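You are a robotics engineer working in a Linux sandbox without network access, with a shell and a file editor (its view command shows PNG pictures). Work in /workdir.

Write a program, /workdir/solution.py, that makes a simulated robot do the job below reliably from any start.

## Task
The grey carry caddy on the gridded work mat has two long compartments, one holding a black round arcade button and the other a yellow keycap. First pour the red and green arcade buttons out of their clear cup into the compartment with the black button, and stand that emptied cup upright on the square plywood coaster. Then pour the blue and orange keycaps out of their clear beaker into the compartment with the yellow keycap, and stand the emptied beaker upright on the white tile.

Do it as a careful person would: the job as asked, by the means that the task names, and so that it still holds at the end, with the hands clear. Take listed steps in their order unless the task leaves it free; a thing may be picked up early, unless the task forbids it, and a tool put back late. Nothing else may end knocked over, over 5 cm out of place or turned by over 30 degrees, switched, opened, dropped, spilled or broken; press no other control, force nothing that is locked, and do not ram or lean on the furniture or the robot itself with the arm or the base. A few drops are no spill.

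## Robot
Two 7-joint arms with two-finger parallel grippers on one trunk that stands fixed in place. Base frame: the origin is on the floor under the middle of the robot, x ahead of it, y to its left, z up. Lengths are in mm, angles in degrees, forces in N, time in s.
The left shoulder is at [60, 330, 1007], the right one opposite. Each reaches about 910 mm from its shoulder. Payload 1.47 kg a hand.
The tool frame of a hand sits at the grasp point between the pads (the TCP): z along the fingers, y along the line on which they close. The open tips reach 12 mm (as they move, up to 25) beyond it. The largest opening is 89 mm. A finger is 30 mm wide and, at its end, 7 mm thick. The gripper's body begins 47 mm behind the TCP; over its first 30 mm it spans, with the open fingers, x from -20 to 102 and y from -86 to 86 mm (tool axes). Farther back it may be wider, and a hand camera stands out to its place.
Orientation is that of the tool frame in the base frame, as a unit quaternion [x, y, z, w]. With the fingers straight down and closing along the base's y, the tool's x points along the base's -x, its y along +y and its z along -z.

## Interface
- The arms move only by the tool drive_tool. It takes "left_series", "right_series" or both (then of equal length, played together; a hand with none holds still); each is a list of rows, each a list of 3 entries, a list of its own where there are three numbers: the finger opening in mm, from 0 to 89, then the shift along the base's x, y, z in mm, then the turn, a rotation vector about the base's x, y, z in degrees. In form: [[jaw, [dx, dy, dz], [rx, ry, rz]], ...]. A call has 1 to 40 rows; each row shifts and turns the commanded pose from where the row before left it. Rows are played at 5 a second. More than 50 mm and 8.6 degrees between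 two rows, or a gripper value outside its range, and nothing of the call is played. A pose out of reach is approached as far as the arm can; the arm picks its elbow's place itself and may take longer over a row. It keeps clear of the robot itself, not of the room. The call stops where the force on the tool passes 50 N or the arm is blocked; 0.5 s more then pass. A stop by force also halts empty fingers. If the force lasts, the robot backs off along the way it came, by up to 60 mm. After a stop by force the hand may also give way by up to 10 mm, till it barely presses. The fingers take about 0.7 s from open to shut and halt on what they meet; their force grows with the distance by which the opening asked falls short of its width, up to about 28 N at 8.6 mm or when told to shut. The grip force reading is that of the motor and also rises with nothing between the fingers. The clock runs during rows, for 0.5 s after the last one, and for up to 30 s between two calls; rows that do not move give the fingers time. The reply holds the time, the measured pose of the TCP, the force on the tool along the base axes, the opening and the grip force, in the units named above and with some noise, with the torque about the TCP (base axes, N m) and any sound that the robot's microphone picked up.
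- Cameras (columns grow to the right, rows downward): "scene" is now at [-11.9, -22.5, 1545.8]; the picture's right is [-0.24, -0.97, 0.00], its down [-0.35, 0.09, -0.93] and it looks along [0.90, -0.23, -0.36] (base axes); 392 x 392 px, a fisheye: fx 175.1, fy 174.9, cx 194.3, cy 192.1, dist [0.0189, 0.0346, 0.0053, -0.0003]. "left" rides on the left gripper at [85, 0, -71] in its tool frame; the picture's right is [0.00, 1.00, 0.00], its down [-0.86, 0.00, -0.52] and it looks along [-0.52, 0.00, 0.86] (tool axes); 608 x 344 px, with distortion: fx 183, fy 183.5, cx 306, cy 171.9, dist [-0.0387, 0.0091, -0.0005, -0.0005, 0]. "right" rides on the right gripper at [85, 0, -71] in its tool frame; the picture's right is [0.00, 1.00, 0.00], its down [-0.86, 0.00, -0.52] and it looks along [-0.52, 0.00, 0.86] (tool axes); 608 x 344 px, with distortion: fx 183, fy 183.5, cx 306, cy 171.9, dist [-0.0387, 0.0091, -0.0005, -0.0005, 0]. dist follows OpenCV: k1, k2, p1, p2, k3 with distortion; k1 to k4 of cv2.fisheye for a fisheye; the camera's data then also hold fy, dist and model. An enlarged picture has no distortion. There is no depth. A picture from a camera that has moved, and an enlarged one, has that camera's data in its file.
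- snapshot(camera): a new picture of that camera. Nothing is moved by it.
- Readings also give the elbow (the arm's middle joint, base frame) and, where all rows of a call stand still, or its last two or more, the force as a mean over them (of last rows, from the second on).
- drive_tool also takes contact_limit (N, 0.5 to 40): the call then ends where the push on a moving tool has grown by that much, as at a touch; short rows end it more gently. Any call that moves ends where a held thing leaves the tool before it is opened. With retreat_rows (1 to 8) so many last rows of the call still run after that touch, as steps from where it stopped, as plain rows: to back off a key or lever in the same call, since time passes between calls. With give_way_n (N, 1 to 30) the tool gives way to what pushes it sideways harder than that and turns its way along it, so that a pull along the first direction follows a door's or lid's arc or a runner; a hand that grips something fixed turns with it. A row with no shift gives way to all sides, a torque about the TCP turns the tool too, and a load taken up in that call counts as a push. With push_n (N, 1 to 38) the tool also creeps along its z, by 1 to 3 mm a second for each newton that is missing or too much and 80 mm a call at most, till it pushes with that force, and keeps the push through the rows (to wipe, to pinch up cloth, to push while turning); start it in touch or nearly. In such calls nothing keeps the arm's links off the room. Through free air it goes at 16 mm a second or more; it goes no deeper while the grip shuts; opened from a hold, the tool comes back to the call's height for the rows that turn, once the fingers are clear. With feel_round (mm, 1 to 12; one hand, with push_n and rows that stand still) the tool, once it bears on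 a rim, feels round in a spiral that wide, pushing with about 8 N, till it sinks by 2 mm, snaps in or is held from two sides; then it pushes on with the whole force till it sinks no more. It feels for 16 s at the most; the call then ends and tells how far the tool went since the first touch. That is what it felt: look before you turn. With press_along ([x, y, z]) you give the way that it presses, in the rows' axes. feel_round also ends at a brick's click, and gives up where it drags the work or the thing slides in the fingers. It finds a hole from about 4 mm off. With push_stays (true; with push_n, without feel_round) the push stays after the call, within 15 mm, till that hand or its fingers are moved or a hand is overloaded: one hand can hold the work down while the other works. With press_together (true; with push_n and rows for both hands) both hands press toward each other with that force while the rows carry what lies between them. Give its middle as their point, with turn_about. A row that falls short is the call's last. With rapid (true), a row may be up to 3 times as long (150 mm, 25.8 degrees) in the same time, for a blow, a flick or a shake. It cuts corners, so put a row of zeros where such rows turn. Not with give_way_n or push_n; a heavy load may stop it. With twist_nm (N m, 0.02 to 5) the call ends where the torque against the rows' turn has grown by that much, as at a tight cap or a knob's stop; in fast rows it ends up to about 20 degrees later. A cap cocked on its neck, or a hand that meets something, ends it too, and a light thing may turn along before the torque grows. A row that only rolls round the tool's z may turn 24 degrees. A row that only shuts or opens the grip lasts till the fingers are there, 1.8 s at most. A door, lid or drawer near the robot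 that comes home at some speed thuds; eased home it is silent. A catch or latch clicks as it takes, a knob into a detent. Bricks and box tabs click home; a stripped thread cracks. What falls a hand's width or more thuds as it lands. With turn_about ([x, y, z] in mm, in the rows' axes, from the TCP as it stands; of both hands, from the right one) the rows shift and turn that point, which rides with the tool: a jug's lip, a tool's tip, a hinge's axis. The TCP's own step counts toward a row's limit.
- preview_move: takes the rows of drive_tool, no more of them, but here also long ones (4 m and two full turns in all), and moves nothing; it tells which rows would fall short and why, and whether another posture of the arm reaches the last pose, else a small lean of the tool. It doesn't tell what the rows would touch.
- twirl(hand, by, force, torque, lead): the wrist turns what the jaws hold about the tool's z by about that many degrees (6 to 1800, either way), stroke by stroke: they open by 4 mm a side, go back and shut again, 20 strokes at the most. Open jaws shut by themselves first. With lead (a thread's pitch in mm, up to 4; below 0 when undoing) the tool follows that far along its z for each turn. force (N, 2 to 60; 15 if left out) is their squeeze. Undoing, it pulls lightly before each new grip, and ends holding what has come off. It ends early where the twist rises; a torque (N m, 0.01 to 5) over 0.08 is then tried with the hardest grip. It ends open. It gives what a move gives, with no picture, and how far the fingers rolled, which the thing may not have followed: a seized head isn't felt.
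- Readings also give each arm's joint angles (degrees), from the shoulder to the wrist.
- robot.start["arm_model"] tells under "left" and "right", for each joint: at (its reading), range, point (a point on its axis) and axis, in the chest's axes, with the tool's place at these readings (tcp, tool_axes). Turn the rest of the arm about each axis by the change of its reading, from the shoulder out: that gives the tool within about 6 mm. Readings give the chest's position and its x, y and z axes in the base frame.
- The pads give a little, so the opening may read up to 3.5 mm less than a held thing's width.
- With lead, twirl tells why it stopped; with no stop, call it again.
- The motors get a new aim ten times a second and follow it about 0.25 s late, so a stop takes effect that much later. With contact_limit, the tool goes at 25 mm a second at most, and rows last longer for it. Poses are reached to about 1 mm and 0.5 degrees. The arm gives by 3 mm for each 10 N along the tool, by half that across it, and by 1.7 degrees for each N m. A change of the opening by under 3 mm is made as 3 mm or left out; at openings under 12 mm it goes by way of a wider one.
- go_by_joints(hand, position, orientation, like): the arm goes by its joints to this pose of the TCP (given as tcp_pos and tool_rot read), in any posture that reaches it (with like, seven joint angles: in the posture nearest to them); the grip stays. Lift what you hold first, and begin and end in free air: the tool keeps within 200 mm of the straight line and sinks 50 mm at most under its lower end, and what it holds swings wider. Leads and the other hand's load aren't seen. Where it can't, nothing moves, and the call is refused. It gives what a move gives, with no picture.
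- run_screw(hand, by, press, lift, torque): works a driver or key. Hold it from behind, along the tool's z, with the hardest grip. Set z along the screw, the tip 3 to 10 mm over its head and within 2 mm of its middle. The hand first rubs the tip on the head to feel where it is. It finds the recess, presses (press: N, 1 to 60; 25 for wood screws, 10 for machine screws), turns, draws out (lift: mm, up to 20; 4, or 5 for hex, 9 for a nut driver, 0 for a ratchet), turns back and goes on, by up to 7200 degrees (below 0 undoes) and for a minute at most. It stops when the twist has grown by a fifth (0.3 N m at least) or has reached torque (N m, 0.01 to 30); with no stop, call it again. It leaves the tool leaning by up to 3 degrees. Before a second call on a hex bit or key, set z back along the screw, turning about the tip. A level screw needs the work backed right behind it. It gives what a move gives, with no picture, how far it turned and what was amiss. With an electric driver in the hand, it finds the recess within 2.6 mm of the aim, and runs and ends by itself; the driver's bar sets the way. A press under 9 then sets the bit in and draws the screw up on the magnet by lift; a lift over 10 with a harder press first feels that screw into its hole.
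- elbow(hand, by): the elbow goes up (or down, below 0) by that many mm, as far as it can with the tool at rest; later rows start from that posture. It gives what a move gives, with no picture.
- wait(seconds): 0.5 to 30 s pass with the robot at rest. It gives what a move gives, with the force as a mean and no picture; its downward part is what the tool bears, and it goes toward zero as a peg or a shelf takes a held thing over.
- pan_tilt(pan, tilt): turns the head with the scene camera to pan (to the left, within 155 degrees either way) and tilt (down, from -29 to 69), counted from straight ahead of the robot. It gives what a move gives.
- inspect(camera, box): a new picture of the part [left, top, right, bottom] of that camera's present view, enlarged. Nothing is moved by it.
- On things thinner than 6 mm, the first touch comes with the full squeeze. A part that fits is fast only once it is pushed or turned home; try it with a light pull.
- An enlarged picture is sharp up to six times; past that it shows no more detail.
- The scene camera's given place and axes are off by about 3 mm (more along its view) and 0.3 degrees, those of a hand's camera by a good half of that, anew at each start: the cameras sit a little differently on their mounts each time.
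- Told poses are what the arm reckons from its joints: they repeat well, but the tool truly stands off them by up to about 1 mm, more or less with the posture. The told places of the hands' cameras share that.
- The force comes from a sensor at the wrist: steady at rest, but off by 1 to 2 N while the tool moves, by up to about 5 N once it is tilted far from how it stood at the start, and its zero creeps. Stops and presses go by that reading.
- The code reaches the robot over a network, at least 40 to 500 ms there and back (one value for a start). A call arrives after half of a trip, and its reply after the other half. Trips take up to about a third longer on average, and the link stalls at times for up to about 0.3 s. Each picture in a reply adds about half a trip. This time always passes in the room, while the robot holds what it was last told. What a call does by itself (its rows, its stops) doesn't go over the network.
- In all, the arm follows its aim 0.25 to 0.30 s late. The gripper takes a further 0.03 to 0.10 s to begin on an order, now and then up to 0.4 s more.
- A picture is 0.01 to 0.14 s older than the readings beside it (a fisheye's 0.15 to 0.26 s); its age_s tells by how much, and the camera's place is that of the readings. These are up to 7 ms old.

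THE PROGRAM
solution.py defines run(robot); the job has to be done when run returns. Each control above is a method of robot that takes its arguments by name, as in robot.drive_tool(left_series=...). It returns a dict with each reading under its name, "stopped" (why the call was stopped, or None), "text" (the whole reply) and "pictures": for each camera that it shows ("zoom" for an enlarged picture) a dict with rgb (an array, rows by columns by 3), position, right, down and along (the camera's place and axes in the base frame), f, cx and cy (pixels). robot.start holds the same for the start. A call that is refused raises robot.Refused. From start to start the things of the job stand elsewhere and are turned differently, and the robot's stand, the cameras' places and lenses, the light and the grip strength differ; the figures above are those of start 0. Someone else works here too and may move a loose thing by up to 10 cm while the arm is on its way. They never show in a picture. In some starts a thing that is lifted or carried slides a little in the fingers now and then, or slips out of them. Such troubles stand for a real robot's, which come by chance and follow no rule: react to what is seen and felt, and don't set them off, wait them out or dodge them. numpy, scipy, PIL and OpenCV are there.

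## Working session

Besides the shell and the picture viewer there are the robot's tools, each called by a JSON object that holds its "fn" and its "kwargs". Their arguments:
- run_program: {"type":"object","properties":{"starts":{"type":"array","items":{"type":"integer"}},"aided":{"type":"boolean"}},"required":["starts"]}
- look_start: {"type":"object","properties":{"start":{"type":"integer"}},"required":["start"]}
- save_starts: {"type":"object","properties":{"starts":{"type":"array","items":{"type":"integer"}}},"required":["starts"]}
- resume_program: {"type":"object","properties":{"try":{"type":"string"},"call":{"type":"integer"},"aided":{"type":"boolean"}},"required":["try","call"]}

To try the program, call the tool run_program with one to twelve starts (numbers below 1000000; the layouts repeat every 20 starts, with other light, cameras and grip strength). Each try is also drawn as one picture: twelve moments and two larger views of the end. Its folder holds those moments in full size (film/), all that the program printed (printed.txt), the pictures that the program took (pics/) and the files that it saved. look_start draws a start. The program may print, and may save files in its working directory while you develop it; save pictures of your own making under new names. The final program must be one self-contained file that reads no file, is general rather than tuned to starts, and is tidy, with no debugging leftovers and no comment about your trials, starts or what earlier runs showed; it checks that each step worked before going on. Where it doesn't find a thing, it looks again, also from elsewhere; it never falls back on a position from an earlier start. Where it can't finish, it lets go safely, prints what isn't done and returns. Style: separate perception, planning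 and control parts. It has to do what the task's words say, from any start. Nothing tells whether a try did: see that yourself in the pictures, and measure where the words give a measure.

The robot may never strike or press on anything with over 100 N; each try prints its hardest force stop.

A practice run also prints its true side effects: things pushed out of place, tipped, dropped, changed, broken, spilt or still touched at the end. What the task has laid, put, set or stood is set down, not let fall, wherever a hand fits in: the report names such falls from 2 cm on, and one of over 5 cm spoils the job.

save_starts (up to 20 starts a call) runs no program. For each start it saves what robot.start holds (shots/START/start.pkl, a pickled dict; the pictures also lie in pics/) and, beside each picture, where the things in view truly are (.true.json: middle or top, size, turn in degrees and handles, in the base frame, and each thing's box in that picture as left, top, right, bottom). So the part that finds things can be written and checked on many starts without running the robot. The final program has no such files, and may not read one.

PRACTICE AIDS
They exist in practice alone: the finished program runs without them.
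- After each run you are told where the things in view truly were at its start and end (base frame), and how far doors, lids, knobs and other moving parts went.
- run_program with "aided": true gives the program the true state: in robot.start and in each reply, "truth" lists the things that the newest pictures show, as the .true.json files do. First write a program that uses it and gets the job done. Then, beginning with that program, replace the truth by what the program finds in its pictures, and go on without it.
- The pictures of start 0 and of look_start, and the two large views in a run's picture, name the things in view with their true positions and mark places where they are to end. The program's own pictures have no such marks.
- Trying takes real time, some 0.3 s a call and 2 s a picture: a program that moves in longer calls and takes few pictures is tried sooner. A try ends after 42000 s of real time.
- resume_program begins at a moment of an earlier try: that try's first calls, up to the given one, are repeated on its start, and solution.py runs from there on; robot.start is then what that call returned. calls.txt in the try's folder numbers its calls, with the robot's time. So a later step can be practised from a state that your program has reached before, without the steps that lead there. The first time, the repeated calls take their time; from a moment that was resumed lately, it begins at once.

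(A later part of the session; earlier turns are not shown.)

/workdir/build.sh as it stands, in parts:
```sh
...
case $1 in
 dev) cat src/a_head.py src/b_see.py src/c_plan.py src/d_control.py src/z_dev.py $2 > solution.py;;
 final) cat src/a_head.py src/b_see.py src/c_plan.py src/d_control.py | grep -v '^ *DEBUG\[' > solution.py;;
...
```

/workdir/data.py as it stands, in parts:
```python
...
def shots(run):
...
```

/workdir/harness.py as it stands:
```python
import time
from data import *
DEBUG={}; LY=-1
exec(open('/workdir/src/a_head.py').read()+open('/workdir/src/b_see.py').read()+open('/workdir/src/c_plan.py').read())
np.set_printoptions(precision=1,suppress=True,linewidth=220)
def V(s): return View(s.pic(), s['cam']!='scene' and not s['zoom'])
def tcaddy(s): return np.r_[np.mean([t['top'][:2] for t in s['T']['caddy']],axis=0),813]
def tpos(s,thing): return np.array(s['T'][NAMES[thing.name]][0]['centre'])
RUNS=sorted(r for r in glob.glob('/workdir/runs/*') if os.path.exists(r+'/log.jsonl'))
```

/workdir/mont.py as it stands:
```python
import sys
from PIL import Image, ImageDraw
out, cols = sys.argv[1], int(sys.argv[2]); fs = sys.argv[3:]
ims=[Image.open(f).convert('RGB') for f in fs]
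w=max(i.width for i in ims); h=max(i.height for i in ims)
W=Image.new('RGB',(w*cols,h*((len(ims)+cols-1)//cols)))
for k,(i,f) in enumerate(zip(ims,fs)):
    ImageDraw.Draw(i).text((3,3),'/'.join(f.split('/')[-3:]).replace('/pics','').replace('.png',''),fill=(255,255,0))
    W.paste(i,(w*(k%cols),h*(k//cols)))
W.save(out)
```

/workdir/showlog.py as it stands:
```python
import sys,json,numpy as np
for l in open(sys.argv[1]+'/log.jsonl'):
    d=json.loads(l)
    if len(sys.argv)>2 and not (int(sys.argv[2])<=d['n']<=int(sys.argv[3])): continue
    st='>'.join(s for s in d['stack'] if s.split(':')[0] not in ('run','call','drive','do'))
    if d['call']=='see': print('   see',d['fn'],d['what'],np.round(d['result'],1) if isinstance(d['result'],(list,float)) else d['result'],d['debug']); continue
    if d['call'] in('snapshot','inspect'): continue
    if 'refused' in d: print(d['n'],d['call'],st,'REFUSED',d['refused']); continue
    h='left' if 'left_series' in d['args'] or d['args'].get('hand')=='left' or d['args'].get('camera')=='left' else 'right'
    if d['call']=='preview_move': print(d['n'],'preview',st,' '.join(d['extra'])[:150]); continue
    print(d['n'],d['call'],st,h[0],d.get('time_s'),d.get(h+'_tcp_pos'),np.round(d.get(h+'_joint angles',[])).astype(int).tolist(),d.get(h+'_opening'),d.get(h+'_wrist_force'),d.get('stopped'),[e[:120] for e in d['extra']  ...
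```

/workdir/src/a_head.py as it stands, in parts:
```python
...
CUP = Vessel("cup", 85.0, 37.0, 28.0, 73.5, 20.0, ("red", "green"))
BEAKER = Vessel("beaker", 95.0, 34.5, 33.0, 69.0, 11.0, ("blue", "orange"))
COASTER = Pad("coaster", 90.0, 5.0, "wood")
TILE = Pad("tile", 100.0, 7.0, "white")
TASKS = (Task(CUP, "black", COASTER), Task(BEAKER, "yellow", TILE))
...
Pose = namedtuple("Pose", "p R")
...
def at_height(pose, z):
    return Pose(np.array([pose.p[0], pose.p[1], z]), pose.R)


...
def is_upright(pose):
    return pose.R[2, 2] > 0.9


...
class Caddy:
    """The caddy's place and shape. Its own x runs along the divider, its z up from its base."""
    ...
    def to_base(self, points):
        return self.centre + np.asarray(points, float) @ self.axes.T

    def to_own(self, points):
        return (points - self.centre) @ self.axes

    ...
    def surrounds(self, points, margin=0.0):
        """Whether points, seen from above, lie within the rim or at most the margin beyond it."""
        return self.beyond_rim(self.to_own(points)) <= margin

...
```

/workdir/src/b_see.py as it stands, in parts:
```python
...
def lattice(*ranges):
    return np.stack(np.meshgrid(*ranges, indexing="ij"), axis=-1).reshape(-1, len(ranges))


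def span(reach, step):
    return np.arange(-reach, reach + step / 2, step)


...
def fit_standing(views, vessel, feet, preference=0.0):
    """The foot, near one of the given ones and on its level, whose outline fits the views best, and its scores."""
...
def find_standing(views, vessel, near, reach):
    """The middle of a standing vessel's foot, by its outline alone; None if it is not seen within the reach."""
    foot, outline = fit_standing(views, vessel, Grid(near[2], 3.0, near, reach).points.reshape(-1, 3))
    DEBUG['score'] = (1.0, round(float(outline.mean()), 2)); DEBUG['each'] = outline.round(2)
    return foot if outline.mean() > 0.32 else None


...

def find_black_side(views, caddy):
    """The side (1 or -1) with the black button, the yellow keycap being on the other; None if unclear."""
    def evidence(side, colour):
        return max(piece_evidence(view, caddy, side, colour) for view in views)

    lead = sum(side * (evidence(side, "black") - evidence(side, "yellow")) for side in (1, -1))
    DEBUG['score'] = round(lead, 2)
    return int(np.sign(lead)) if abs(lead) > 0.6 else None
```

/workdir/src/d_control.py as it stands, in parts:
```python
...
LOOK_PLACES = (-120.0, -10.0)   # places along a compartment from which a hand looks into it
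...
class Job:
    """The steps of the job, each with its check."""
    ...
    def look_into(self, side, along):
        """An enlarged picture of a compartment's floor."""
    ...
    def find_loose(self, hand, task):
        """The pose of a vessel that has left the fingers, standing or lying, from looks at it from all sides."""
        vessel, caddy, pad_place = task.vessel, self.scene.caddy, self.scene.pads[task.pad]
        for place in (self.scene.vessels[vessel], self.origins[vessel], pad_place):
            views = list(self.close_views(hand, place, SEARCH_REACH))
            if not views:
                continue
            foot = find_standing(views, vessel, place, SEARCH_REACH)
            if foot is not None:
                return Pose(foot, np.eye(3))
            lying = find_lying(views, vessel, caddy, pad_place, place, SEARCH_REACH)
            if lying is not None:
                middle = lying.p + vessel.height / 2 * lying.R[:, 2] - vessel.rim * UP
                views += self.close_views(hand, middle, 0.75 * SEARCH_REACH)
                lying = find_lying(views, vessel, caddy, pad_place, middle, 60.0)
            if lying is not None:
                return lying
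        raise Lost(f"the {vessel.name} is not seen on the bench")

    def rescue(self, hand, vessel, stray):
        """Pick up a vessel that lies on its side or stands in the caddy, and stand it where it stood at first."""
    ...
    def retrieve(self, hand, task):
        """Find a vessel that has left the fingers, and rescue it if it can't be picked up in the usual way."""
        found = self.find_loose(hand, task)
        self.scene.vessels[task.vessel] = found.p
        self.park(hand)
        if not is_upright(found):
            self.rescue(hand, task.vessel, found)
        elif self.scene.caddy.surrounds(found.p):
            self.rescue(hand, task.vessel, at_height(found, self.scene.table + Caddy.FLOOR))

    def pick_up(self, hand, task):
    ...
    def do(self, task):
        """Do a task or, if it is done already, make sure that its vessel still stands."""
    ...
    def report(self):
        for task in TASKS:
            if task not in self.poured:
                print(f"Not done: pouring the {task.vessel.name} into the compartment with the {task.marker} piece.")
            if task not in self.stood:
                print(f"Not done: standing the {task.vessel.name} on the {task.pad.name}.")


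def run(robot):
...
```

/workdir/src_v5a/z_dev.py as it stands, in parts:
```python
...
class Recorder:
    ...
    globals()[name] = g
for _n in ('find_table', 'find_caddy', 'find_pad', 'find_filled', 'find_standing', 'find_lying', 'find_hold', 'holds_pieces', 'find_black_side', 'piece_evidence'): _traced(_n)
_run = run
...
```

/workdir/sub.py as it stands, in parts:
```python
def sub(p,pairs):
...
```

{"fn": "run_program", "kwargs": {"starts": [6,1,3,4,9,14], "aided": true}}

```text
start 6: the program ran to its end; ended at 218 s after 97 calls; force stops 0; side effects: measuring cup tipped; measuring cup was dropped, not set down; picture: runs/033_start6/film.png
truly, at the start (base frame, mm): empty measuring cup middle [575.0, -280.0, 856.0], turned -90.0 degrees; caddy top [620.0, -59.0, 817.0], turned 0.0 degrees; arcade button middle [575.0, -267.0, 827.0], turned -90.0 degrees; arcade button middle [575.0, -293.0, 827.0], turned -90.0 degrees; plywood coaster middle [444.0, -316.0, 815.0], turned -170.0 degrees; lab beaker middle [588.0, 260.0, 860.0], turned 0.0 degrees; caddy top [620.0, 58.0, 817.0], turned 0.0 degrees; transfer tile middle [448.0, 249.0, 816.0], turned -168.0 degrees
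truly, at the end (base frame, mm): empty measuring cup middle [533.0, -73.0, 851.0], turned -89.0 degrees; caddy top [620.0, -59.0, 817.0], turned 0.0 degrees; plywood coaster middle [444.0, -316.0, 815.0], turned -170.0 degrees; lab beaker middle [588.0, 260.0, 860.0], turned 0.0 degrees; caddy top [620.0, 58.0, 817.0], turned 0.0 degrees; transfer tile middle [448.0, 249.0, 816.0], turned -168.0 degrees
truly, parts that move: wide cabinet first drawer slides from 0 (shut) to 317 (open) mm: 0 at the start, 0 to 0 on the way, 0 at the end
DROP cup [  1. -69. 163.]
Trying again, because of a forced drop.
Giving up, because the cup is not seen on the bench.
Not done: standing the cup on the coaster.
Not done: pouring the beaker into the compartment with the yellow piece.
Not done: standing the beaker on the tile.

start 1: the program ran to its end; ended at 479 s after 190 calls; force stops 0; side effects: beaker tipped; beaker was dropped, not set down; measuring cup was dropped, not set down; picture: runs/033_start1/film.png
truly, at the start (base frame, mm): empty measuring cup middle [617.0, -330.0, 856.0], turned -90.0 degrees; caddy top [662.0, -109.0, 817.0], turned 0.0 degrees; arcade button middle [617.0, -317.0, 827.0], turned -90.0 degrees; arcade button middle [617.0, -343.0, 827.0], turned -90.0 degrees; plywood coaster middle [582.0, -444.0, 815.0], turned 79.0 degrees; lab beaker middle [630.0, 210.0, 860.0], turned 0.0 degrees; caddy top [662.0, 8.0, 817.0], turned 0.0 degrees; transfer tile middle [521.0, 352.0, 816.0], turned 137.0 degrees
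truly, at the end (base frame, mm): empty measuring cup middle [583.0, -446.0, 861.0], turned -145.0 degrees; caddy top [662.0, -109.0, 817.0], turned 0.0 degrees; arcade button middle [534.0, -73.0, 827.0], turned 17.0 degrees; plywood coaster middle [582.0, -444.0, 815.0], turned 79.0 degrees; lab beaker middle [770.0, 9.0, 862.0], turned -91.0 degrees; caddy top [662.0, 8.0, 817.0], turned 0.0 degrees; transfer tile middle [521.0, 352.0, 816.0], turned 137.0 degrees
truly, parts that move: wide cabinet first drawer slides from 0 (shut) to 317 (open) mm: 0 at the start, 0 to 0 on the way, 0 at the end; middle cabinet first drawer slides from 0 (shut) to 383 (open) mm: 0 at the start, 0 to 0 on the way, 0 at the end; middle cabinet second drawer slides from 0 (shut) to 383 (open) mm: -0 at the start, -0 to -0 on the way, -0 at the end
DROP cup [  1. -66. 162.]
Trying again, because of a forced drop.
DROP beaker [ 34.  69. 163.]
Trying again, because of a forced drop.
Giving up, because the beaker is not seen on the bench.
Not done: standing the beaker on the tile.

start 3: the program ran to its end; ended at 221 s after 97 calls; force stops 0; side effects: measuring cup tipped; measuring cup was dropped, not set down; picture: runs/033_start3/film.png
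truly, at the start (base frame, mm): empty measuring cup middle [653.0, -230.0, 856.0], turned -90.0 degrees; caddy top [698.0, -9.0, 817.0], turned 0.0 degrees; arcade button middle [653.0, -217.0, 827.0], turned -90.0 degrees; arcade button middle [653.0, -243.0, 827.0], turned -90.0 degrees; plywood coaster middle [531.0, -299.0, 815.0], turned -72.0 degrees; lab beaker middle [666.0, 310.0, 860.0], turned 0.0 degrees; caddy top [698.0, 108.0, 817.0], turned 0.0 degrees; transfer tile middle [588.0, 446.0, 816.0], turned 132.0 degrees
truly, at the end (base frame, mm): empty measuring cup middle [671.0, -24.0, 850.0], turned -92.0 degrees; caddy top [698.0, -9.0, 817.0], turned 0.0 degrees; plywood coaster middle [531.0, -299.0, 815.0], turned -72.0 degrees; lab beaker middle [666.0, 310.0, 860.0], turned 0.0 degrees; caddy top [698.0, 108.0, 817.0], turned 0.0 degrees; transfer tile middle [588.0, 446.0, 816.0], turned 132.0 degrees
truly, parts that move: wide cabinet first drawer slides from 0 (shut) to 317 (open) mm: 0 at the start, 0 to 0 on the way, 0 at the end
DROP cup [  4. -65. 169.]
Trying again, because of a forced drop.
Giving up, because the cup is not seen on the bench.
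Not done: standing the cup on the coaster.
Not done: pouring the beaker into the compartment with the yellow piece.
Not done: standing the beaker on the tile.

start 4: the program ran to its end; ended at 252 s after 149 calls; force stops 0; side effects: measuring cup was dropped, not set down; picture: runs/033_start4/film.png
truly, at the start (base frame, mm): empty measuring cup middle [655.0, -208.0, 856.0], turned -90.0 degrees; caddy top [700.0, 13.0, 817.0], turned 0.0 degrees; arcade button middle [655.0, -195.0, 827.0], turned -90.0 degrees; arcade button middle [655.0, -221.0, 827.0], turned -90.0 degrees; plywood coaster middle [625.0, -366.0, 815.0], turned -109.0 degrees; lab beaker middle [668.0, 332.0, 860.0], turned 0.0 degrees; caddy top [700.0, 130.0, 817.0], turned 0.0 degrees; transfer tile middle [639.0, 482.0, 816.0], turned 151.0 degrees
truly, at the end (base frame, mm): empty measuring cup middle [701.0, -4.0, 860.0], turned -66.0 degrees; caddy top [700.0, 13.0, 817.0], turned 0.0 degrees; plywood coaster middle [625.0, -366.0, 815.0], turned -109.0 degrees; lab beaker middle [668.0, 332.0, 860.0], turned 0.0 degrees; caddy top [700.0, 130.0, 817.0], turned 0.0 degrees; transfer tile middle [639.0, 482.0, 816.0], turned 151.0 degrees
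truly, parts that move: wide cabinet first drawer slides from 0 (shut) to 317 (open) mm: 0 at the start, 0 to 0 on the way, 0 at the end
DROP cup [  1. -69. 164.]
Trying again, because of a forced drop.
Giving up, because the cup is not seen on the bench.
Not done: standing the cup on the coaster.
Not done: pouring the beaker into the compartment with the yellow piece.
Not done: standing the beaker on the tile.

start 9: the program ran to its end; ended at 230 s after 151 calls; force stops 0; side effects: measuring cup tipped; measuring cup was dropped, not set down; picture: runs/033_start9/film.png
truly, at the start (base frame, mm): empty measuring cup middle [705.0, -276.0, 856.0], turned -90.0 degrees; caddy top [750.0, -55.0, 817.0], turned 0.0 degrees; arcade button middle [705.0, -263.0, 827.0], turned -90.0 degrees; arcade button middle [705.0, -289.0, 827.0], turned -90.0 degrees; plywood coaster middle [576.0, -388.0, 815.0], turned 160.0 degrees; lab beaker middle [718.0, 264.0, 860.0], turned 0.0 degrees; caddy top [750.0, 62.0, 817.0], turned 0.0 degrees; transfer tile middle [570.0, 273.0, 816.0], turned 1.0 degrees
truly, at the end (base frame, mm): empty measuring cup middle [663.0, -56.0, 850.0], turned -103.0 degrees; plywood coaster middle [576.0, -388.0, 815.0], turned 160.0 degrees; lab beaker middle [718.0, 264.0, 860.0], turned 0.0 degrees; caddy top [750.0, 62.0, 817.0], turned 0.0 degrees; transfer tile middle [570.0, 273.0, 816.0], turned 1.0 degrees
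truly, parts that move: wide cabinet first drawer slides from 0 (shut) to 317 (open) mm: 0 at the start, 0 to 0 on the way, 0 at the end
DROP cup [  4. -64. 162.]
Trying again, because of a forced drop.
Giving up, because the cup is not seen on the bench.
Not done: standing the cup on the coaster.
Not done: pouring the beaker into the compartment with the yellow piece.
Not done: standing the beaker on the tile.

start 14: the program ran to its end; ended at 253 s after 97 calls; force stops 0; side effects: measuring cup tipped; picture: runs/033_start14/film.png
truly, at the start (base frame, mm): empty measuring cup middle [655.0, -463.0, 856.0], turned -90.0 degrees; caddy top [700.0, -242.0, 817.0], turned 0.0 degrees; arcade button middle [655.0, -450.0, 827.0], turned -90.0 degrees; arcade button middle [655.0, -476.0, 827.0], turned -90.0 degrees; plywood coaster middle [528.0, -465.0, 815.0], turned 158.0 degrees; lab beaker middle [668.0, 77.0, 860.0], turned 0.0 degrees; caddy top [700.0, -125.0, 817.0], turned 0.0 degrees; transfer tile middle [565.0, 153.0, 816.0], turned 91.0 degrees
truly, at the end (base frame, mm): empty measuring cup middle [636.0, -263.0, 850.0], turned -95.0 degrees; caddy top [700.0, -242.0, 817.0], turned 0.0 degrees; plywood coaster middle [528.0, -465.0, 815.0], turned 158.0 degrees; lab beaker middle [668.0, 77.0, 860.0], turned 0.0 degrees; caddy top [700.0, -125.0, 817.0], turned 0.0 degrees; transfer tile middle [565.0, 153.0, 816.0], turned 91.0 degrees; carry caddy middle [700.0, -183.0, 918.0], turned 0.0 degrees
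truly, parts that move: end cabinet first drawer slides from 0 (shut) to 383 (open) mm: 0 at the start, 0 to 0 on the way, 0 at the end; wide cabinet first drawer slides from 0 (shut) to 317 (open) mm: 0 at the start, 0 to 0 on the way, 0 at the end
DROP cup [  1. -70. 164.]
Trying again, because of a forced drop.
Giving up, because the cup is not seen on the bench.
Not done: standing the cup on the coaster.
Not done: pouring the beaker into the compartment with the yellow piece.
Not done: standing the beaker on the tile.
```

```bash
cd /workdir; python3 showlog.py runs/033_start4 30 200| grep "see\|close_views" | grep -v preview | sed -E 's/:[0-9]+//g; s/advance>pick_up>retrieve>//' | cut -c1-200 | head -40; python3 showlog.py runs/033_start1 36 100| grep -v "close_views" | sed -E 's/:[0-9]+//g; s/advance>pick_up>retrieve>//' | cut -c1-200 | head -40
python3 - <<'E'
import sys; sys.path.insert(0,'/workdir')
from harness import *
S=[s for s in shots('/workdir/runs/033_start4') if s['zoom'] and 'close_views' in s['stack']]
print([s['path'] for s in S[:4]])
import subprocess; subprocess.run(['python3','mont.py','/workdir/view/a.png','2']+[s['path']+'.png' for s in S[:4]])
E
```

```text
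   see find_caddy [] [702.  74. 811.   0.] {'score': 0.6636932194232941}
   see find_hold ['cup'] [42.5  1.  44.3] {'score': 0.45, 'change': [-1.0, 1.0, -3.0, 1.5]}
   see holds_pieces ['cup'] False {'share': [0.0, 0.0]}
   see find_caddy [] [702.  74. 811.   0.] {'score': 0.793967217206955}
47 drive_tool find_loose>close_views>follow>move r 123.6 [650.6, -18.2, 1025.2] [13, 24, 19, 83, -10, 55, 154] 88.8 [-0.1, 0.1, 0.3] None []
51 drive_tool find_loose>close_views>follow>move r 125.9 [668.1, 15.4, 1029.2] [25, 45, 16, 45, -20, 83, 144] 88.8 [0.4, 0.5, 0.3] None []
55 drive_tool find_loose>close_views>follow>move r 129.8 [636.9, -4.1, 1020.7] [86, 52, -84, 85, 54, 65, 176] 88.8 [-0.1, -0.1, -0.2] None []
59 drive_tool find_loose>close_views>follow>move r 135.4 [670.1, -73.0, 1012.8] [54, 35, -55, 82, 57, 71, 45] 88.8 [0.2, 0.1, 0.3] None []
   see find_standing ['cup'] None {'score': [1.0, 0.28], 'each': [0.29, 0.55, 0.23, 0.06]}
   see find_lying ['cup'] None {'score': [1.0, 0.25], 'both': [0.25, 0.1], 'az': 268.0}
63 drive_tool find_loose>close_views>follow>move r 153.2 [610.9, -229.3, 1026.6] [84, 34, -93, 106, 48, 66, 132] 88.8 [-0.1, -0.2, 0.3] None []
67 drive_tool find_loose>close_views>follow>move r 155.6 [637.0, -196.2, 1031.8] [68, 41, -79, 84, 39, 80, 128] 88.8 [0.2, 0.1, -0.1] None []
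71 drive_tool find_loose>close_views>follow>move r 158.7 [588.8, -175.3, 1018.5] [99, 52, -100, 111, 47, 60, 158] 88.8 [0.7, 0.2, 0.0] None []
75 drive_tool find_loose>close_views>follow>move r 162.6 [606.0, -255.7, 1018.6] [80, 14, -84, 111, 40, 58, 79] 88.8 [-0.1, 0.6, 0.0] None []
   see find_standing ['cup'] None {'score': [1.0, 0.2], 'each': [0.09, 0.27, 0.23, 0.2]}
   see find_lying ['cup'] None {'score': [1.0, 0.3], 'both': [0.3, 0.07], 'az': 60.0}
79 drive_tool find_loose>close_views>follow>move r 187.8 [574.6, -372.9, 1030.3] [85, 32, -106, 115, 45, 64, 132] 88.8 [-0.1, 0.0, 0.0] None []
83 drive_tool find_loose>close_views>follow>move r 189.9 [609.4, -348.1, 1036.5] [65, 34, -85, 95, 34, 76, 129] 88.8 [-0.5, 0.0, -0.3] None []
87 drive_tool find_loose>close_views>follow>move r 192.9 [568.8, -315.1, 1024.8] [95, 51, -107, 119, 44, 60, 159] 88.8 [0.1, 0.1, 0.0] None []
91 drive_tool find_loose>close_views>follow>move r 196.7 [562.8, -399.4, 1022.9] [102, 13, -121, 120, 37, 56, 79] 88.8 [0.0, 0.2, 0.1] None []
   see find_standing ['cup'] None {'score': [1.0, 0.23], 'each': [0.29, 0.39, -0.01, 0.27]}
   see find_lying ['cup'] [ 760.5 -437.8  835. ] {'score': [1.0, 0.35], 'both': [0.35, 0.1], 'az': 272.0}
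95 drive_tool find_loose>close_views>follow>move r 223.8 [698.7, -447.9, 1011.3] [130, -25, -130, 93, -33, 51, 155] 88.8 [0.5, -0.1, 0.1] None []
99 drive_tool find_loose>close_views>follow>move r 227.0 [741.8, -449.2, 1020.9] [153, -47, -138, 51, -38, 84, 152] 88.8 [-0.1, 0.0, 0.0] None []
143 drive_tool find_loose>close_views>follow>move r 235.6 [721.3, -533.8, 1012.6] [131, -55, -122, 49, -23, 82, 117] 88.8 [-0.1, 0.1, 0.1] None []
   see find_lying ['cup'] None {'score': [1.0, 0.26], 'both': [0.26, 0.06], 'az': 272.0}
   see find_hold ['cup'] [45.2 -1.  46.7] {'score': 0.41, 'change': [2.0, -1.0, -1.0, 1.0]}
   see holds_pieces ['cup'] False {'share': [0.0, 0.0]}
37 drive_tool advance>stand>set_jaw r 116.7 [660.0, -117.9, 1040.0] [13, 10, 0, 107, 50, 38, 104] 75.9 [0.1, -0.6, 0.2] None ['heard: thud']
38 drive_tool recover>withdraw>let_go>set_jaw r 118.5 [660.0, -118.0, 1040.0] [13, 10, 0, 107, 50, 38, 104] 88.8 [0.3, -0.6, 0.0] None []
39 drive_tool recover>withdraw>let_go>move r 120.9 [616.6, -179.2, 1114.4] [9, -2, -3, 110, 45, 50, 107] 88.8 [0.4, -0.5, 0.0] None []
40 drive_tool recover>withdraw>park>move r 122.1 [616.9, -179.4, 1141.1] [8, -3, -3, 106, 43, 53, 110] 88.8 [0.3, -0.2, 0.5] None []
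41 go_by_joints recover>withdraw>park>go_by_joints r 124.8 [500.5, -378.9, 1202.1] [-10, -9, 0, 90, 6, 91, 146] 88.8 [0.4, -0.1, 0.2] None []
42 pan_tilt recover>locate_caddy>search>overview r 126.3 [500.4, -379.0, 1202.2] [-10, -9, 0, 90, 6, 91, 146] 88.8 [0.2, -0.3, 0.0] None []
   see find_caddy [] [660. -52. 813.   0.] {'score': 0.8149754405021667}
   see find_standing ['cup'] [ 662.4 -109.4  813. ] {'score': [1.0, 0.36], 'each': [0.54, 0.55, 0.08, 0.29]}
62 drive_tool park>move r 161.0 [655.2, -190.6, 1142.2] [36, 37, -63, 55, 59, 105, 121] 88.8 [0.3, -0.1, 0.2] None []
63 go_by_joints park>go_by_joints r 163.4 [500.1, -379.6, 1202.6] [-11, -9, 2, 90, 6, 91, 146] 88.8 [0.1, 0.4, 0.2] None []
64 drive_tool rescue>centre_wrist>follow>move r 169.5 [499.7, -379.3, 1202.1] [-1, -9, -7, 90, 4, 91, 2] 88.8 [0.3, -0.3, 0.0] None []
65 preview rescue>reachable every row is in reach
66 drive_tool rescue>follow>move r 174.7 [663.1, -114.3, 987.4] [17, 35, 3, 65, 0, 79, 109] 88.8 [0.3, -0.1, -0.3] None []
67 drive_tool rescue>feel_way>follow>move r 180.1 [663.0, -109.8, 882.5] [18, 38, 2, 78, 1, 63, 109] 88.8 [0.2, 0.0, -0.4] None []
68 drive_tool rescue>grip>set_jaw r 181.9 [663.3, -110.0, 883.1] [18, 38, 2, 78, 1, 63, 109] 74.8 [0.3, 0.0, 0.7] None []
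69 drive_tool rescue>follow>move r 186.1 [661.1, -109.8, 1034.2] [18, 37, 2, 54, 1, 89, 110] 74.8 [0.5, 0.1, -0.3] None []
70 preview rescue>withdraw>reachable every row is in reach
71 drive_tool rescue>withdraw>follow>move r 191.5 [618.2, -329.4, 923.7] [11, 18, -13, 102, 6, 59, 145] 74.8 [0.0, 0.1, -0.9] None []
72 drive_tool rescue>withdraw>set_down>move r 197.4 [618.6, -329.8, 879.3] [11, 21, -13, 105, 7, 52, 145] 74.8 [-0.4, -0.1, 0.8] stopped in row 25 (right hand): the force on the tool changed by as muc
73 drive_tool rescue>withdraw>set_down>let_go>set_jaw r 199.1 [618.7, -329.9, 879.3] [11, 21, -13, 105, 7, 52, 145] 88.3 [0.2, -0.1, 0.2] None []
74 drive_tool rescue>withdraw>set_down>let_go>move r 201.4 [615.1, -331.4, 984.0] [12, 15, -14, 96, 5, 68, 146] 88.3 [0.4, -0.5, -0.4] None []
75 drive_tool rescue>withdraw>park>move r 203.6 [615.1, -331.1, 1140.5] [10, 18, -14, 66, 5, 95, 147] 88.3 [0.4, -0.4, -0.6] None []
76 go_by_joints rescue>withdraw>park>go_by_joints r 205.3 [499.7, -379.7, 1201.8] [-12, -9, 2, 90, 6, 90, 145] 88.3 [-0.1, -0.2, -0.1] None []
77 preview advance>pick_up><genexpr>>approach>reachable every row is in reach
78 drive_tool advance>pick_up><genexpr>>approach>follow>move r 209.2 [558.0, -380.9, 951.6] [-4, -4, -12, 135, 63, 40, 77] 88.3 [0.6, -0.5, 0.1] None []
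   see find_standing ['cup'] [ 618. -328.  813.] {'score': [1.0, 0.49], 'each': [0.49]}
80 drive_tool advance>pick_up><genexpr>>approach>feel_way>follow>move r 213.0 [585.0, -355.2, 916.2] [-2, 3, -10, 132, 72, 36, 70] 88.3 [0.7, -0.6, 0.3] None []
   see find_standing ['cup'] [ 617. -329.  813.] {'score': [1.0, 0.42], 'each': [0.42]}
82 drive_tool advance>pick_up><genexpr>>approach>feel_way>follow>move r 216.8 [613.5, -331.6, 876.7] [0, 12, -7, 127, 81, 33, 65] 88.3 [0.5, -0.7, 0.2] None []
   see find_standing ['cup'] [ 620. -328.  813.] {'score': [1.0, 0.4], 'each': [0.4]}
84 drive_tool advance>pick_up>grip>set_jaw r 219.6 [613.8, -331.9, 877.1] [0, 12, -7, 127, 81, 33, 65] 73.7 [0.6, -0.9, 1.3] None []
85 drive_tool advance>pick_up>follow>move r 221.6 [613.4, -331.9, 916.4] [1, 7, -8, 127, 73, 34, 73] 73.7 [0.5, -0.3, 0.0] None []
   see find_hold ['cup'] [42.4  0.  48.4] {'score': 0.45, 'change': [0.0, 0.0, 0.0, 0.0]}
87 preview advance>stand>stand><genexpr>>hover_over>reachable every row is in reach
88 drive_tool advance>stand>stand><genexpr>>hover_over>follow>move r 226.8 [576.3, -444.4, 926.0] [-6, 2, -14, 132, 72, 34, 74] 73.7 [0.3, 0.2, 0.0] None []
   see find_hold ['cup'] [42.2  1.  47.7] {'score': 0.41, 'change': [-1.0, 1.0, 0.0, 1.0]}
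   see find_pad ['coaster'] [ 581.5 -444.   818. ] {'score': [0.65]}
90 drive_tool advance>stand>stand><genexpr>>hover_over>follow>move r 229.9 [577.5, -447.4, 926.2] [-6, 2, -15, 132, 73, 34, 73] 73.7 [0.2, -0.7, 0.0] None []
['/workdir/runs/033_start4/pics/061_zoom', '/workdir/runs/033_start4/pics/065_zoom', '/workdir/runs/033_start4/pics/070_zoom', '/workdir/runs/033_start4/pics/075_zoom']
```

View /workdir/view/a.png

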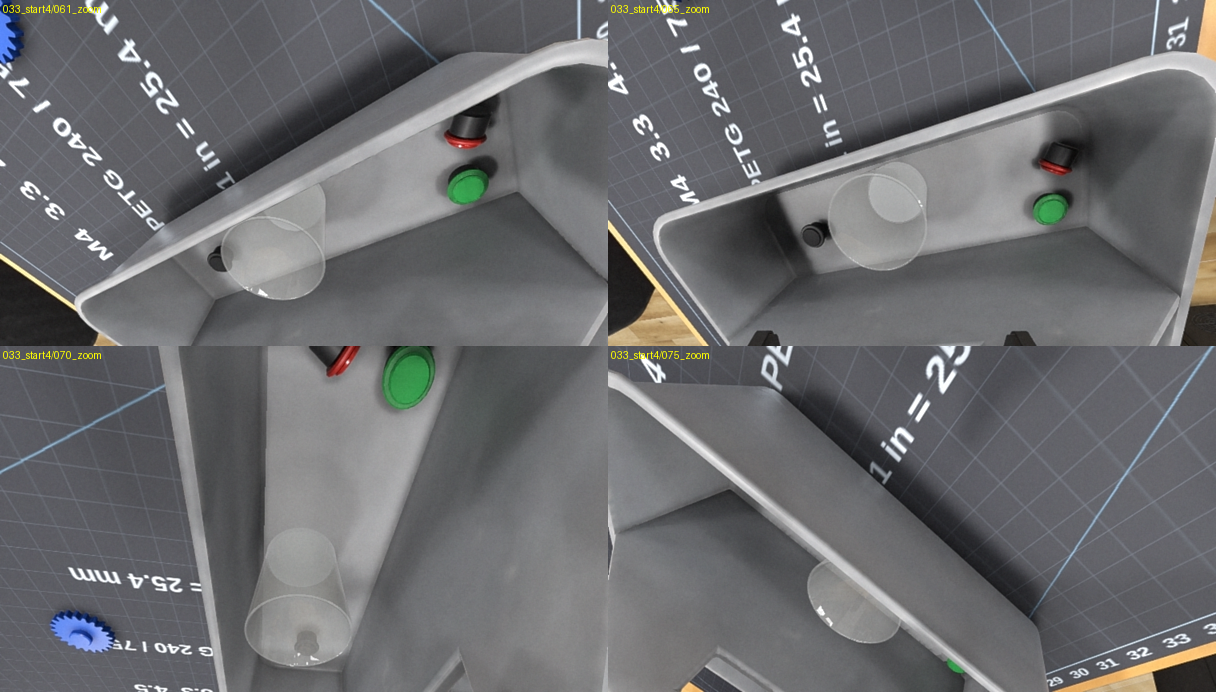

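```bash
cd /workdir; cat > /tmp/t3.py <<'E'
import sys; sys.path.insert(0,'/workdir')
from harness import *
sys.path.insert(0,'/tmp')
out=[]
for r in RUNS:
    if not glob.glob(r+'/pics/0[5-9]*.png'): continue
    try: S=[s for s in shots(r) if s['zoom'] and 'look_into' in s['stack']]
    except Exception as e: continue
    cad=None
    for l in open(r+'/log.jsonl'):
        d=json.loads(l)
        if d['call']=='see' and d['fn']=='find_caddy' and d['result']: cad=Caddy(d['result'][:3],d['result'][3])
    for s in S:
        v=V(s); side=int(np.sign(cad.to_own(v.eye)[1]))
        ves=CUP if side<0 else BEAKER
        f=find_standing([v],ves,cad.to_base((0,side*62,4)),130); out.append(DEBUG['score'][1])
print(len(out),np.round(np.percentile(out,[50,90,99,100]),2).tolist(),sorted(out)[-8:])
E
python3 /tmp/t3.py
```

```text
43 [0.31, 0.34, 0.35, 0.35] [0.34, 0.34, 0.34, 0.34, 0.34, 0.34, 0.35, 0.35]
```

```bash
cd /workdir; python3 - <<'E'
from sub import sub
sub('b_see.py',[
('''def find_black_side(''','''def find_in_compartment(views, vessel, caddy, side):
    """The middle of the foot of a vessel that stands in a compartment; None if it is not seen there."""
    feet = caddy.to_base(lattice(span(132.0, 3.0), side * (62.0 + span(21.0, 3.0)), [Caddy.FLOOR]))
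    foot, outline = fit_standing(views, vessel, feet)
    DEBUG['score'] = (1.0, round(float(outline.mean()), 2)); DEBUG['each'] = outline.round(2)
    return foot if outline.mean() > 0.36 else None


def find_black_side('''),
])
sub('d_control.py',[
("""        vessel, caddy, pad_place = task.vessel, self.scene.caddy, self.scene.pads[task.pad]
""","""        vessel, caddy, pad_place = task.vessel, self.scene.caddy, self.scene.pads[task.pad]
        if caddy.surrounds(self.scene.vessels[vessel]):
            side = self.scene.compartments[task.marker]
            foot = find_in_compartment([self.look_into(side, along) for along in LOOK_PLACES], vessel, caddy, side)
            if foot is not None:
                return Pose(foot, np.eye(3))
"""),
("""        if not is_upright(found):
            self.rescue(hand, task.vessel, found)
        elif self.scene.caddy.surrounds(found.p):
            self.rescue(hand, task.vessel, at_height(found, self.scene.table + Caddy.FLOOR))
""","""        if not is_upright(found) or self.scene.caddy.surrounds(found.p):
            self.rescue(hand, task.vessel, found)
"""),
])
sub('z_dev.py',[("'find_standing', ","'find_standing', 'find_in_compartment', ")])
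E
sed -i 's/f=find_standing(\[v\],ves,cad.to_base((0,side\*62,4)),130)/f=find_in_compartment([v],ves,cad,side)/' /tmp/t3.py; python3 /tmp/t3.py
cat > src/fault_q.py <<'E'

def run(robot):
    global REC
    REC = Recorder(robot)
    job = Job(REC); sc = job.scene
    sc.table = 811.0; sc.caddy = Caddy((702.0, 74.0, 811.0), 0.0)
    sc.vessels = {CUP: np.array([703.0, 5.0, 811.0]), BEAKER: np.array([668.0, 332.0, 811.0])}
    sc.pads = {COASTER: np.array([625.0, -366.0, 816.0]), TILE: np.array([639.0, 482.0, 818.0])}
    sc.compartments = {'black': -1, 'yellow': 1}
    job.origins = {CUP: np.array([656.0, -208.0, 811.0])}
    job.poured.add(TASKS[0])
    try:
        job.do(TASKS[0]); job.report()
    finally: REC.log.close()
RECOVERIES = 2
E
./build.sh dev src/fault_q.py; sed -n 36,47p runs/033_start4/calls.txt
```

```text
43 [0.25, 0.32, 0.37, 0.39] [0.3, 0.3, 0.31, 0.32, 0.34, 0.35, 0.35, 0.39]
36 103.0 s snapshot
37 105.8 s drive_tool
38 107.3 s drive_tool
39 109.5 s drive_tool
40 110.6 s drive_tool
41 112.4 s go_by_joints
42 113.5 s pan_tilt
43 113.6 s inspect
44 113.8 s snapshot
45 114.1 s snapshot
46 119.7 s preview_move
47 123.6 s drive_tool
```

{"fn": "resume_program", "kwargs": {"try": "033_start4", "call": 41, "aided": true}}

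```text
start 4: the program crashed; ended at 231 s after 167 calls; force stops 0; side effects: measuring cup was dropped, not set down; picture: runs/034_start4/film.png
truly, at the start (base frame, mm): empty measuring cup middle [655.0, -208.0, 856.0], turned -90.0 degrees; caddy top [700.0, 13.0, 817.0], turned 0.0 degrees; arcade button middle [655.0, -195.0, 827.0], turned -90.0 degrees; arcade button middle [655.0, -221.0, 827.0], turned -90.0 degrees; plywood coaster middle [625.0, -366.0, 815.0], turned -109.0 degrees; lab beaker middle [668.0, 332.0, 860.0], turned 0.0 degrees; caddy top [700.0, 130.0, 817.0], turned 0.0 degrees; transfer tile middle [639.0, 482.0, 816.0], turned 151.0 degrees
truly, at the end (base frame, mm): empty measuring cup middle [701.0, -4.0, 860.0], turned -66.0 degrees; caddy top [700.0, 13.0, 817.0], turned 0.0 degrees; arcade button middle [562.0, -1.0, 827.0], turned -31.0 degrees; arcade button middle [571.0, 38.0, 827.0], turned 170.0 degrees; plywood coaster middle [625.0, -366.0, 815.0], turned -109.0 degrees; lab beaker middle [668.0, 332.0, 860.0], turned 0.0 degrees; caddy top [700.0, 130.0, 817.0], turned 0.0 degrees; transfer tile middle [639.0, 482.0, 816.0], turned 151.0 degrees
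truly, parts that move: wide cabinet first drawer slides from 0 (shut) to 317 (open) mm: 0 at the start, 0 to 0 on the way, 0 at the end
Trying again, because there is no free way for the right hand.
Trying again, because there is no free way for the right hand.
Traceback (most recent call last):
  File "solution.py", line 1481, in run
    job.do(TASKS[0]); job.report()
    ~~~~~~^^^^^^^^^^
  File "solution.py", line 1370, in do
    return self.advance(hand, task)
           ~~~~~~~~~~~~^^^^^^^^^^^^
  File "solution.py", line 1345, in advance
    self.pick_up(hand, task)
    ~~~~~~~~~~~~^^^^^^^^^^^^
  File "solution.py", line 1233, in pick_up
    self.retrieve(hand, task)
    ~~~~~~~~~~~~~^^^^^^^^^^^^
  File "solution.py", line 1228, in retrieve
    self.rescue(hand, task.vessel, found)
    ~~~~~~~~~~~^^^^^^^^^^^^^^^^^^^^^^^^^^
  File "solution.py", line 1214, in rescue
    *way_there, grasp, lifted, _ = hand.reachable(paths)
                                   ~~~~~~~~~~~~~~^^^^^^^
  File "solution.py", line 1001, in reachable
    raise Trouble(f"there is no free way for the {self.side} hand")
<run_path>.Trouble: there is no free way for the right hand
```

```bash
cd /workdir; python3 showlog.py runs/034_start4 | sed -E 's/:[0-9]+//g; s/advance>pick_up>retrieve>//' | cut -c1-200 | head -60
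```

```text
1 preview find_loose>look_into>reachable every row is in reach
2 drive_tool find_loose>look_into>follow>move r 119.0 [547.4, 7.1, 1106.7] [16, 4, 26, 100, -27, 55, 54] 88.8 [0.1, 0.1, 0.1] None []
5 drive_tool find_loose>look_into>park>move r 120.6 [547.5, 6.3, 1142.4] [16, 4, 26, 94, -25, 60, 52] 88.8 [0.2, 0.0, 0.3] None []
6 go_by_joints find_loose>look_into>park>go_by_joints r 123.3 [499.7, -380.1, 1202.7] [-10, -9, 0, 90, 6, 91, 146] 88.8 [0.4, 0.0, 0.1] None []
7 preview find_loose>look_into>reachable every row is in reach
8 drive_tool find_loose>look_into>follow>move r 130.7 [630.8, -8.4, 1119.3] [16, 27, 23, 62, -15, 77, 23] 88.8 [0.3, 0.2, 0.5] None []
11 drive_tool find_loose>look_into>park>move r 132.3 [630.6, -8.6, 1141.3] [18, 29, 22, 55, -16, 82, 22] 88.8 [0.0, -0.2, 0.2] None []
12 go_by_joints find_loose>look_into>park>go_by_joints r 135.6 [499.5, -380.1, 1202.5] [-9, -9, -1, 90, 6, 91, 146] 88.8 [0.2, 0.0, 0.2] None []
   see find_in_compartment ['cup', -1] [696.  -4. 815.] {'score': [1.0, 0.4], 'each': [0.57, 0.22]}
13 drive_tool rescue>centre_wrist>follow>move r 141.6 [499.4, -379.6, 1202.2] [1, -9, -9, 90, 4, 91, 1] 88.8 [0.3, 0.1, 0.1] None []
14 preview rescue>reachable right hand would fall short: row 4, 5, 6, 7 (row 4: the arm is stretched; short by 34.0 mm and 6.0 degrees; another posture of the arm reaches the las
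15 preview rescue>reachable right hand would fall short: row 4, 5, 6, 7 (row 4: the arm is stretched; short by 36.0 mm and 6.0 degrees; another posture of the arm reaches the las
16 preview rescue>reachable right hand would fall short: row 4, 6, 7 (row 4: the arm is stretched; short by 11.0 mm and 2.0 degrees; another posture of the arm reaches the last p
17 preview rescue>reachable right hand would fall short: row 4, 5, 6, 7 (row 4: the arm is stretched; short by 40.0 mm and 6.0 degrees; another posture of the arm reaches the las
18 preview rescue>reachable right hand would fall short: row 4, 6, 7 (row 4: the arm is stretched; short by 11.0 mm and 2.0 degrees; another posture of the arm reaches the last p
19 preview rescue>reachable right hand would fall short: row 3, 4, 5, 7, 8 (row 3: the arm is stretched; short by 173.0 mm and 35.0 degrees; another posture of the arm reaches th
20 preview rescue>reachable right hand would fall short: row 3, 4, 5, 7, 8 (row 3: the arm is stretched; short by 173.0 mm and 35.0 degrees; another posture of the arm reaches th
21 preview rescue>reachable right hand would fall short: row 3, 4, 5, 7, 8 (row 3: the arm is stretched; short by 173.0 mm and 35.0 degrees; another posture of the arm reaches th
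22 preview rescue>reachable right hand would fall short: row 3, 4, 5, 7, 8 (row 3: the arm is stretched; short by 173.0 mm and 35.0 degrees; another posture of the arm reaches th
23 preview rescue>reachable right hand would fall short: row 3, 4, 5, 7, 8 (row 3: the arm is stretched; short by 173.0 mm and 35.0 degrees; another posture of the arm reaches th
24 preview rescue>reachable right hand would fall short: row 3, 4, 5, 7, 8 (row 3: the arm is stretched; short by 173.0 mm and 35.0 degrees; another posture of the arm reaches th
25 preview rescue>reachable right hand would fall short: row 3, 4, 5, 6, 7, 8 (row 3: the arm is stretched; short by 176.0 mm and 38.0 degrees; another posture of the arm reaches
26 preview rescue>reachable right hand would fall short: row 3, 4, 5, 6, 7, 8 (row 3: the arm is stretched; short by 176.0 mm and 38.0 degrees; another posture of the arm reaches
27 preview rescue>reachable right hand would fall short: row 3, 4, 5, 6, 7, 8 (row 3: the arm is stretched; short by 176.0 mm and 38.0 degrees; another posture of the arm reaches
28 preview rescue>reachable right hand would fall short: row 3, 4, 5, 6, 7, 8 (row 3: the arm is stretched; short by 178.0 mm and 35.0 degrees; another posture of the arm reaches
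29 preview rescue>reachable right hand would fall short: row 3, 4, 5, 6, 7, 8 (row 3: the arm is stretched; short by 178.0 mm and 35.0 degrees; another posture of the arm reaches
30 preview rescue>reachable right hand would fall short: row 3, 4, 5, 6, 7, 8 (row 3: the arm is stretched; short by 178.0 mm and 35.0 degrees; another posture of the arm reaches
31 preview rescue>reachable right hand would fall short: row 3, 4, 5, 6, 7, 8 (row 3: the arm is stretched; short by 180.0 mm and 31.0 degrees; another posture of the arm reaches
32 preview rescue>reachable right hand would fall short: row 3, 4, 5, 6, 7, 8 (row 3: the arm is stretched; short by 180.0 mm and 31.0 degrees; another posture of the arm reaches
33 preview rescue>reachable right hand would fall short: row 3, 4, 5, 6, 7, 8 (row 3: the arm is stretched; short by 180.0 mm and 31.0 degrees; another posture of the arm reaches
34 preview rescue>reachable right hand would fall short: row 3, 4, 5, 6, 7, 8 (row 3: the arm is stretched; short by 180.0 mm and 31.0 degrees; another posture of the arm reaches
35 preview rescue>reachable right hand would fall short: row 3, 4, 5, 6, 7, 8 (row 3: the arm is stretched; short by 180.0 mm and 31.0 degrees; another posture of the arm reaches
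36 preview rescue>reachable right hand would fall short: row 3, 4, 5, 6, 7, 8 (row 3: the arm is stretched; short by 180.0 mm and 31.0 degrees; another posture of the arm reaches
37 preview rescue>reachable right hand would fall short: row 4, 5, 6, 7 (row 4: the arm is stretched; short by 40.0 mm and 6.0 degrees; another posture of the arm reaches the las
38 preview rescue>reachable right hand would fall short: row 4, 5, 6, 7 (row 4: the arm is stretched; short by 36.0 mm and 6.0 degrees; another posture of the arm reaches the las
39 preview rescue>reachable right hand would fall short: row 4, 5, 6, 7 (row 4: the arm is stretched; short by 40.0 mm and 6.0 degrees; another posture of the arm reaches the las
40 preview rescue>reachable right hand would fall short: row 3, 4, 5, 6, 7, 8 (row 3: the arm is stretched; short by 180.0 mm and 31.0 degrees; another posture of the arm reaches
41 preview rescue>reachable right hand would fall short: row 3, 4, 5, 6, 7, 8 (row 3: the arm is stretched; short by 180.0 mm and 31.0 degrees; another posture of the arm reaches
42 preview rescue>reachable right hand would fall short: row 3, 4, 5, 6, 7, 8 (row 3: the arm is stretched; short by 180.0 mm and 31.0 degrees; another posture of the arm reaches
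43 preview rescue>reachable right hand would fall short: row 4, 5, 6, 7 (row 4: the arm is stretched; short by 34.0 mm and 6.0 degrees; another posture of the arm reaches the las
44 preview rescue>reachable right hand would fall short: row 4, 6, 7 (row 4: the arm is stretched; short by 11.0 mm and 2.0 degrees; another posture of the arm reaches the last p
45 preview rescue>reachable right hand would fall short: row 4, 5, 6, 7 (row 4: the arm is stretched; short by 36.0 mm and 6.0 degrees; another posture of the arm reaches the las
46 preview rescue>reachable right hand would fall short: row 4, 5, 6, 7 (row 4: the arm is stretched; short by 34.0 mm and 6.0 degrees; another posture of the arm reaches the las
47 preview rescue>reachable right hand would fall short: row 3, 4, 5, 6, 7, 8 (row 3: the arm is stretched; short by 178.0 mm and 35.0 degrees; another posture of the arm reaches
48 preview rescue>reachable right hand would fall short: row 3, 4, 5, 6, 7, 8 (row 3: the arm is stretched; short by 178.0 mm and 35.0 degrees; another posture of the arm reaches
49 preview rescue>reachable right hand would fall short: row 3, 4, 5, 6, 7, 8 (row 3: the arm is stretched; short by 178.0 mm and 35.0 degrees; another posture of the arm reaches
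50 preview rescue>reachable right hand would fall short: row 3, 4, 5, 6, 7, 8 (row 3: the arm is stretched; short by 176.0 mm and 38.0 degrees; another posture of the arm reaches
51 preview rescue>reachable right hand would fall short: row 3, 4, 5, 6, 7, 8 (row 3: the arm is stretched; short by 176.0 mm and 38.0 degrees; another posture of the arm reaches
52 preview rescue>reachable right hand would fall short: row 3, 4, 5, 6, 7, 8 (row 3: the arm is stretched; short by 176.0 mm and 38.0 degrees; another posture of the arm reaches
53 preview rescue>reachable right hand would fall short: row 3, 4, 5, 6, 7, 8 (row 3: the arm is stretched; short by 178.0 mm and 35.0 degrees; another posture of the arm reaches
54 pan_tilt recover>locate_caddy>search>overview r 148.7 [499.4, -379.8, 1202.2] [1, -9, -9, 90, 4, 91, 1] 88.8 [0.2, 0.0, 0.0] None []
   see find_caddy [] [702.  74. 811.   0.] {'score': 0.6299510300159454}
58 preview find_loose>look_into>reachable every row is in reach
59 drive_tool find_loose>look_into>follow>move r 159.8 [554.2, -25.3, 1107.3] [17, -2, 16, 108, -10, 45, 8] 88.8 [0.1, -0.1, 0.3] None []
62 drive_tool find_loose>look_into>park>move r 162.2 [554.5, -24.5, 1142.3] [18, -2, 16, 102, -9, 50, 8] 88.8 [0.2, 0.0, 0.1] None []
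63 go_by_joints find_loose>look_into>park>go_by_joints r 165.8 [499.7, -380.5, 1202.3] [-8, -9, -1, 90, 5, 91, 146] 88.8 [0.3, 0.0, -0.2] None []
64 preview find_loose>look_into>reachable every row is in reach
65 drive_tool find_loose>look_into>follow>move r 173.2 [630.9, -8.6, 1119.8] [14, 28, 26, 61, -17, 78, 23] 88.8 [0.5, -0.1, 0.5] None []
68 drive_tool find_loose>look_into>park>move r 174.8 [631.0, -8.6, 1141.6] [16, 30, 25, 54, -18, 83, 23] 88.8 [0.6, 0.3, 0.5] None []
69 go_by_joints find_loose>look_into>park>go_by_joints r 178.1 [499.8, -380.0, 1202.3] [-8, -9, -2, 90, 6, 91, 146] 88.8 [0.2, 0.1, 0.1] None []
```

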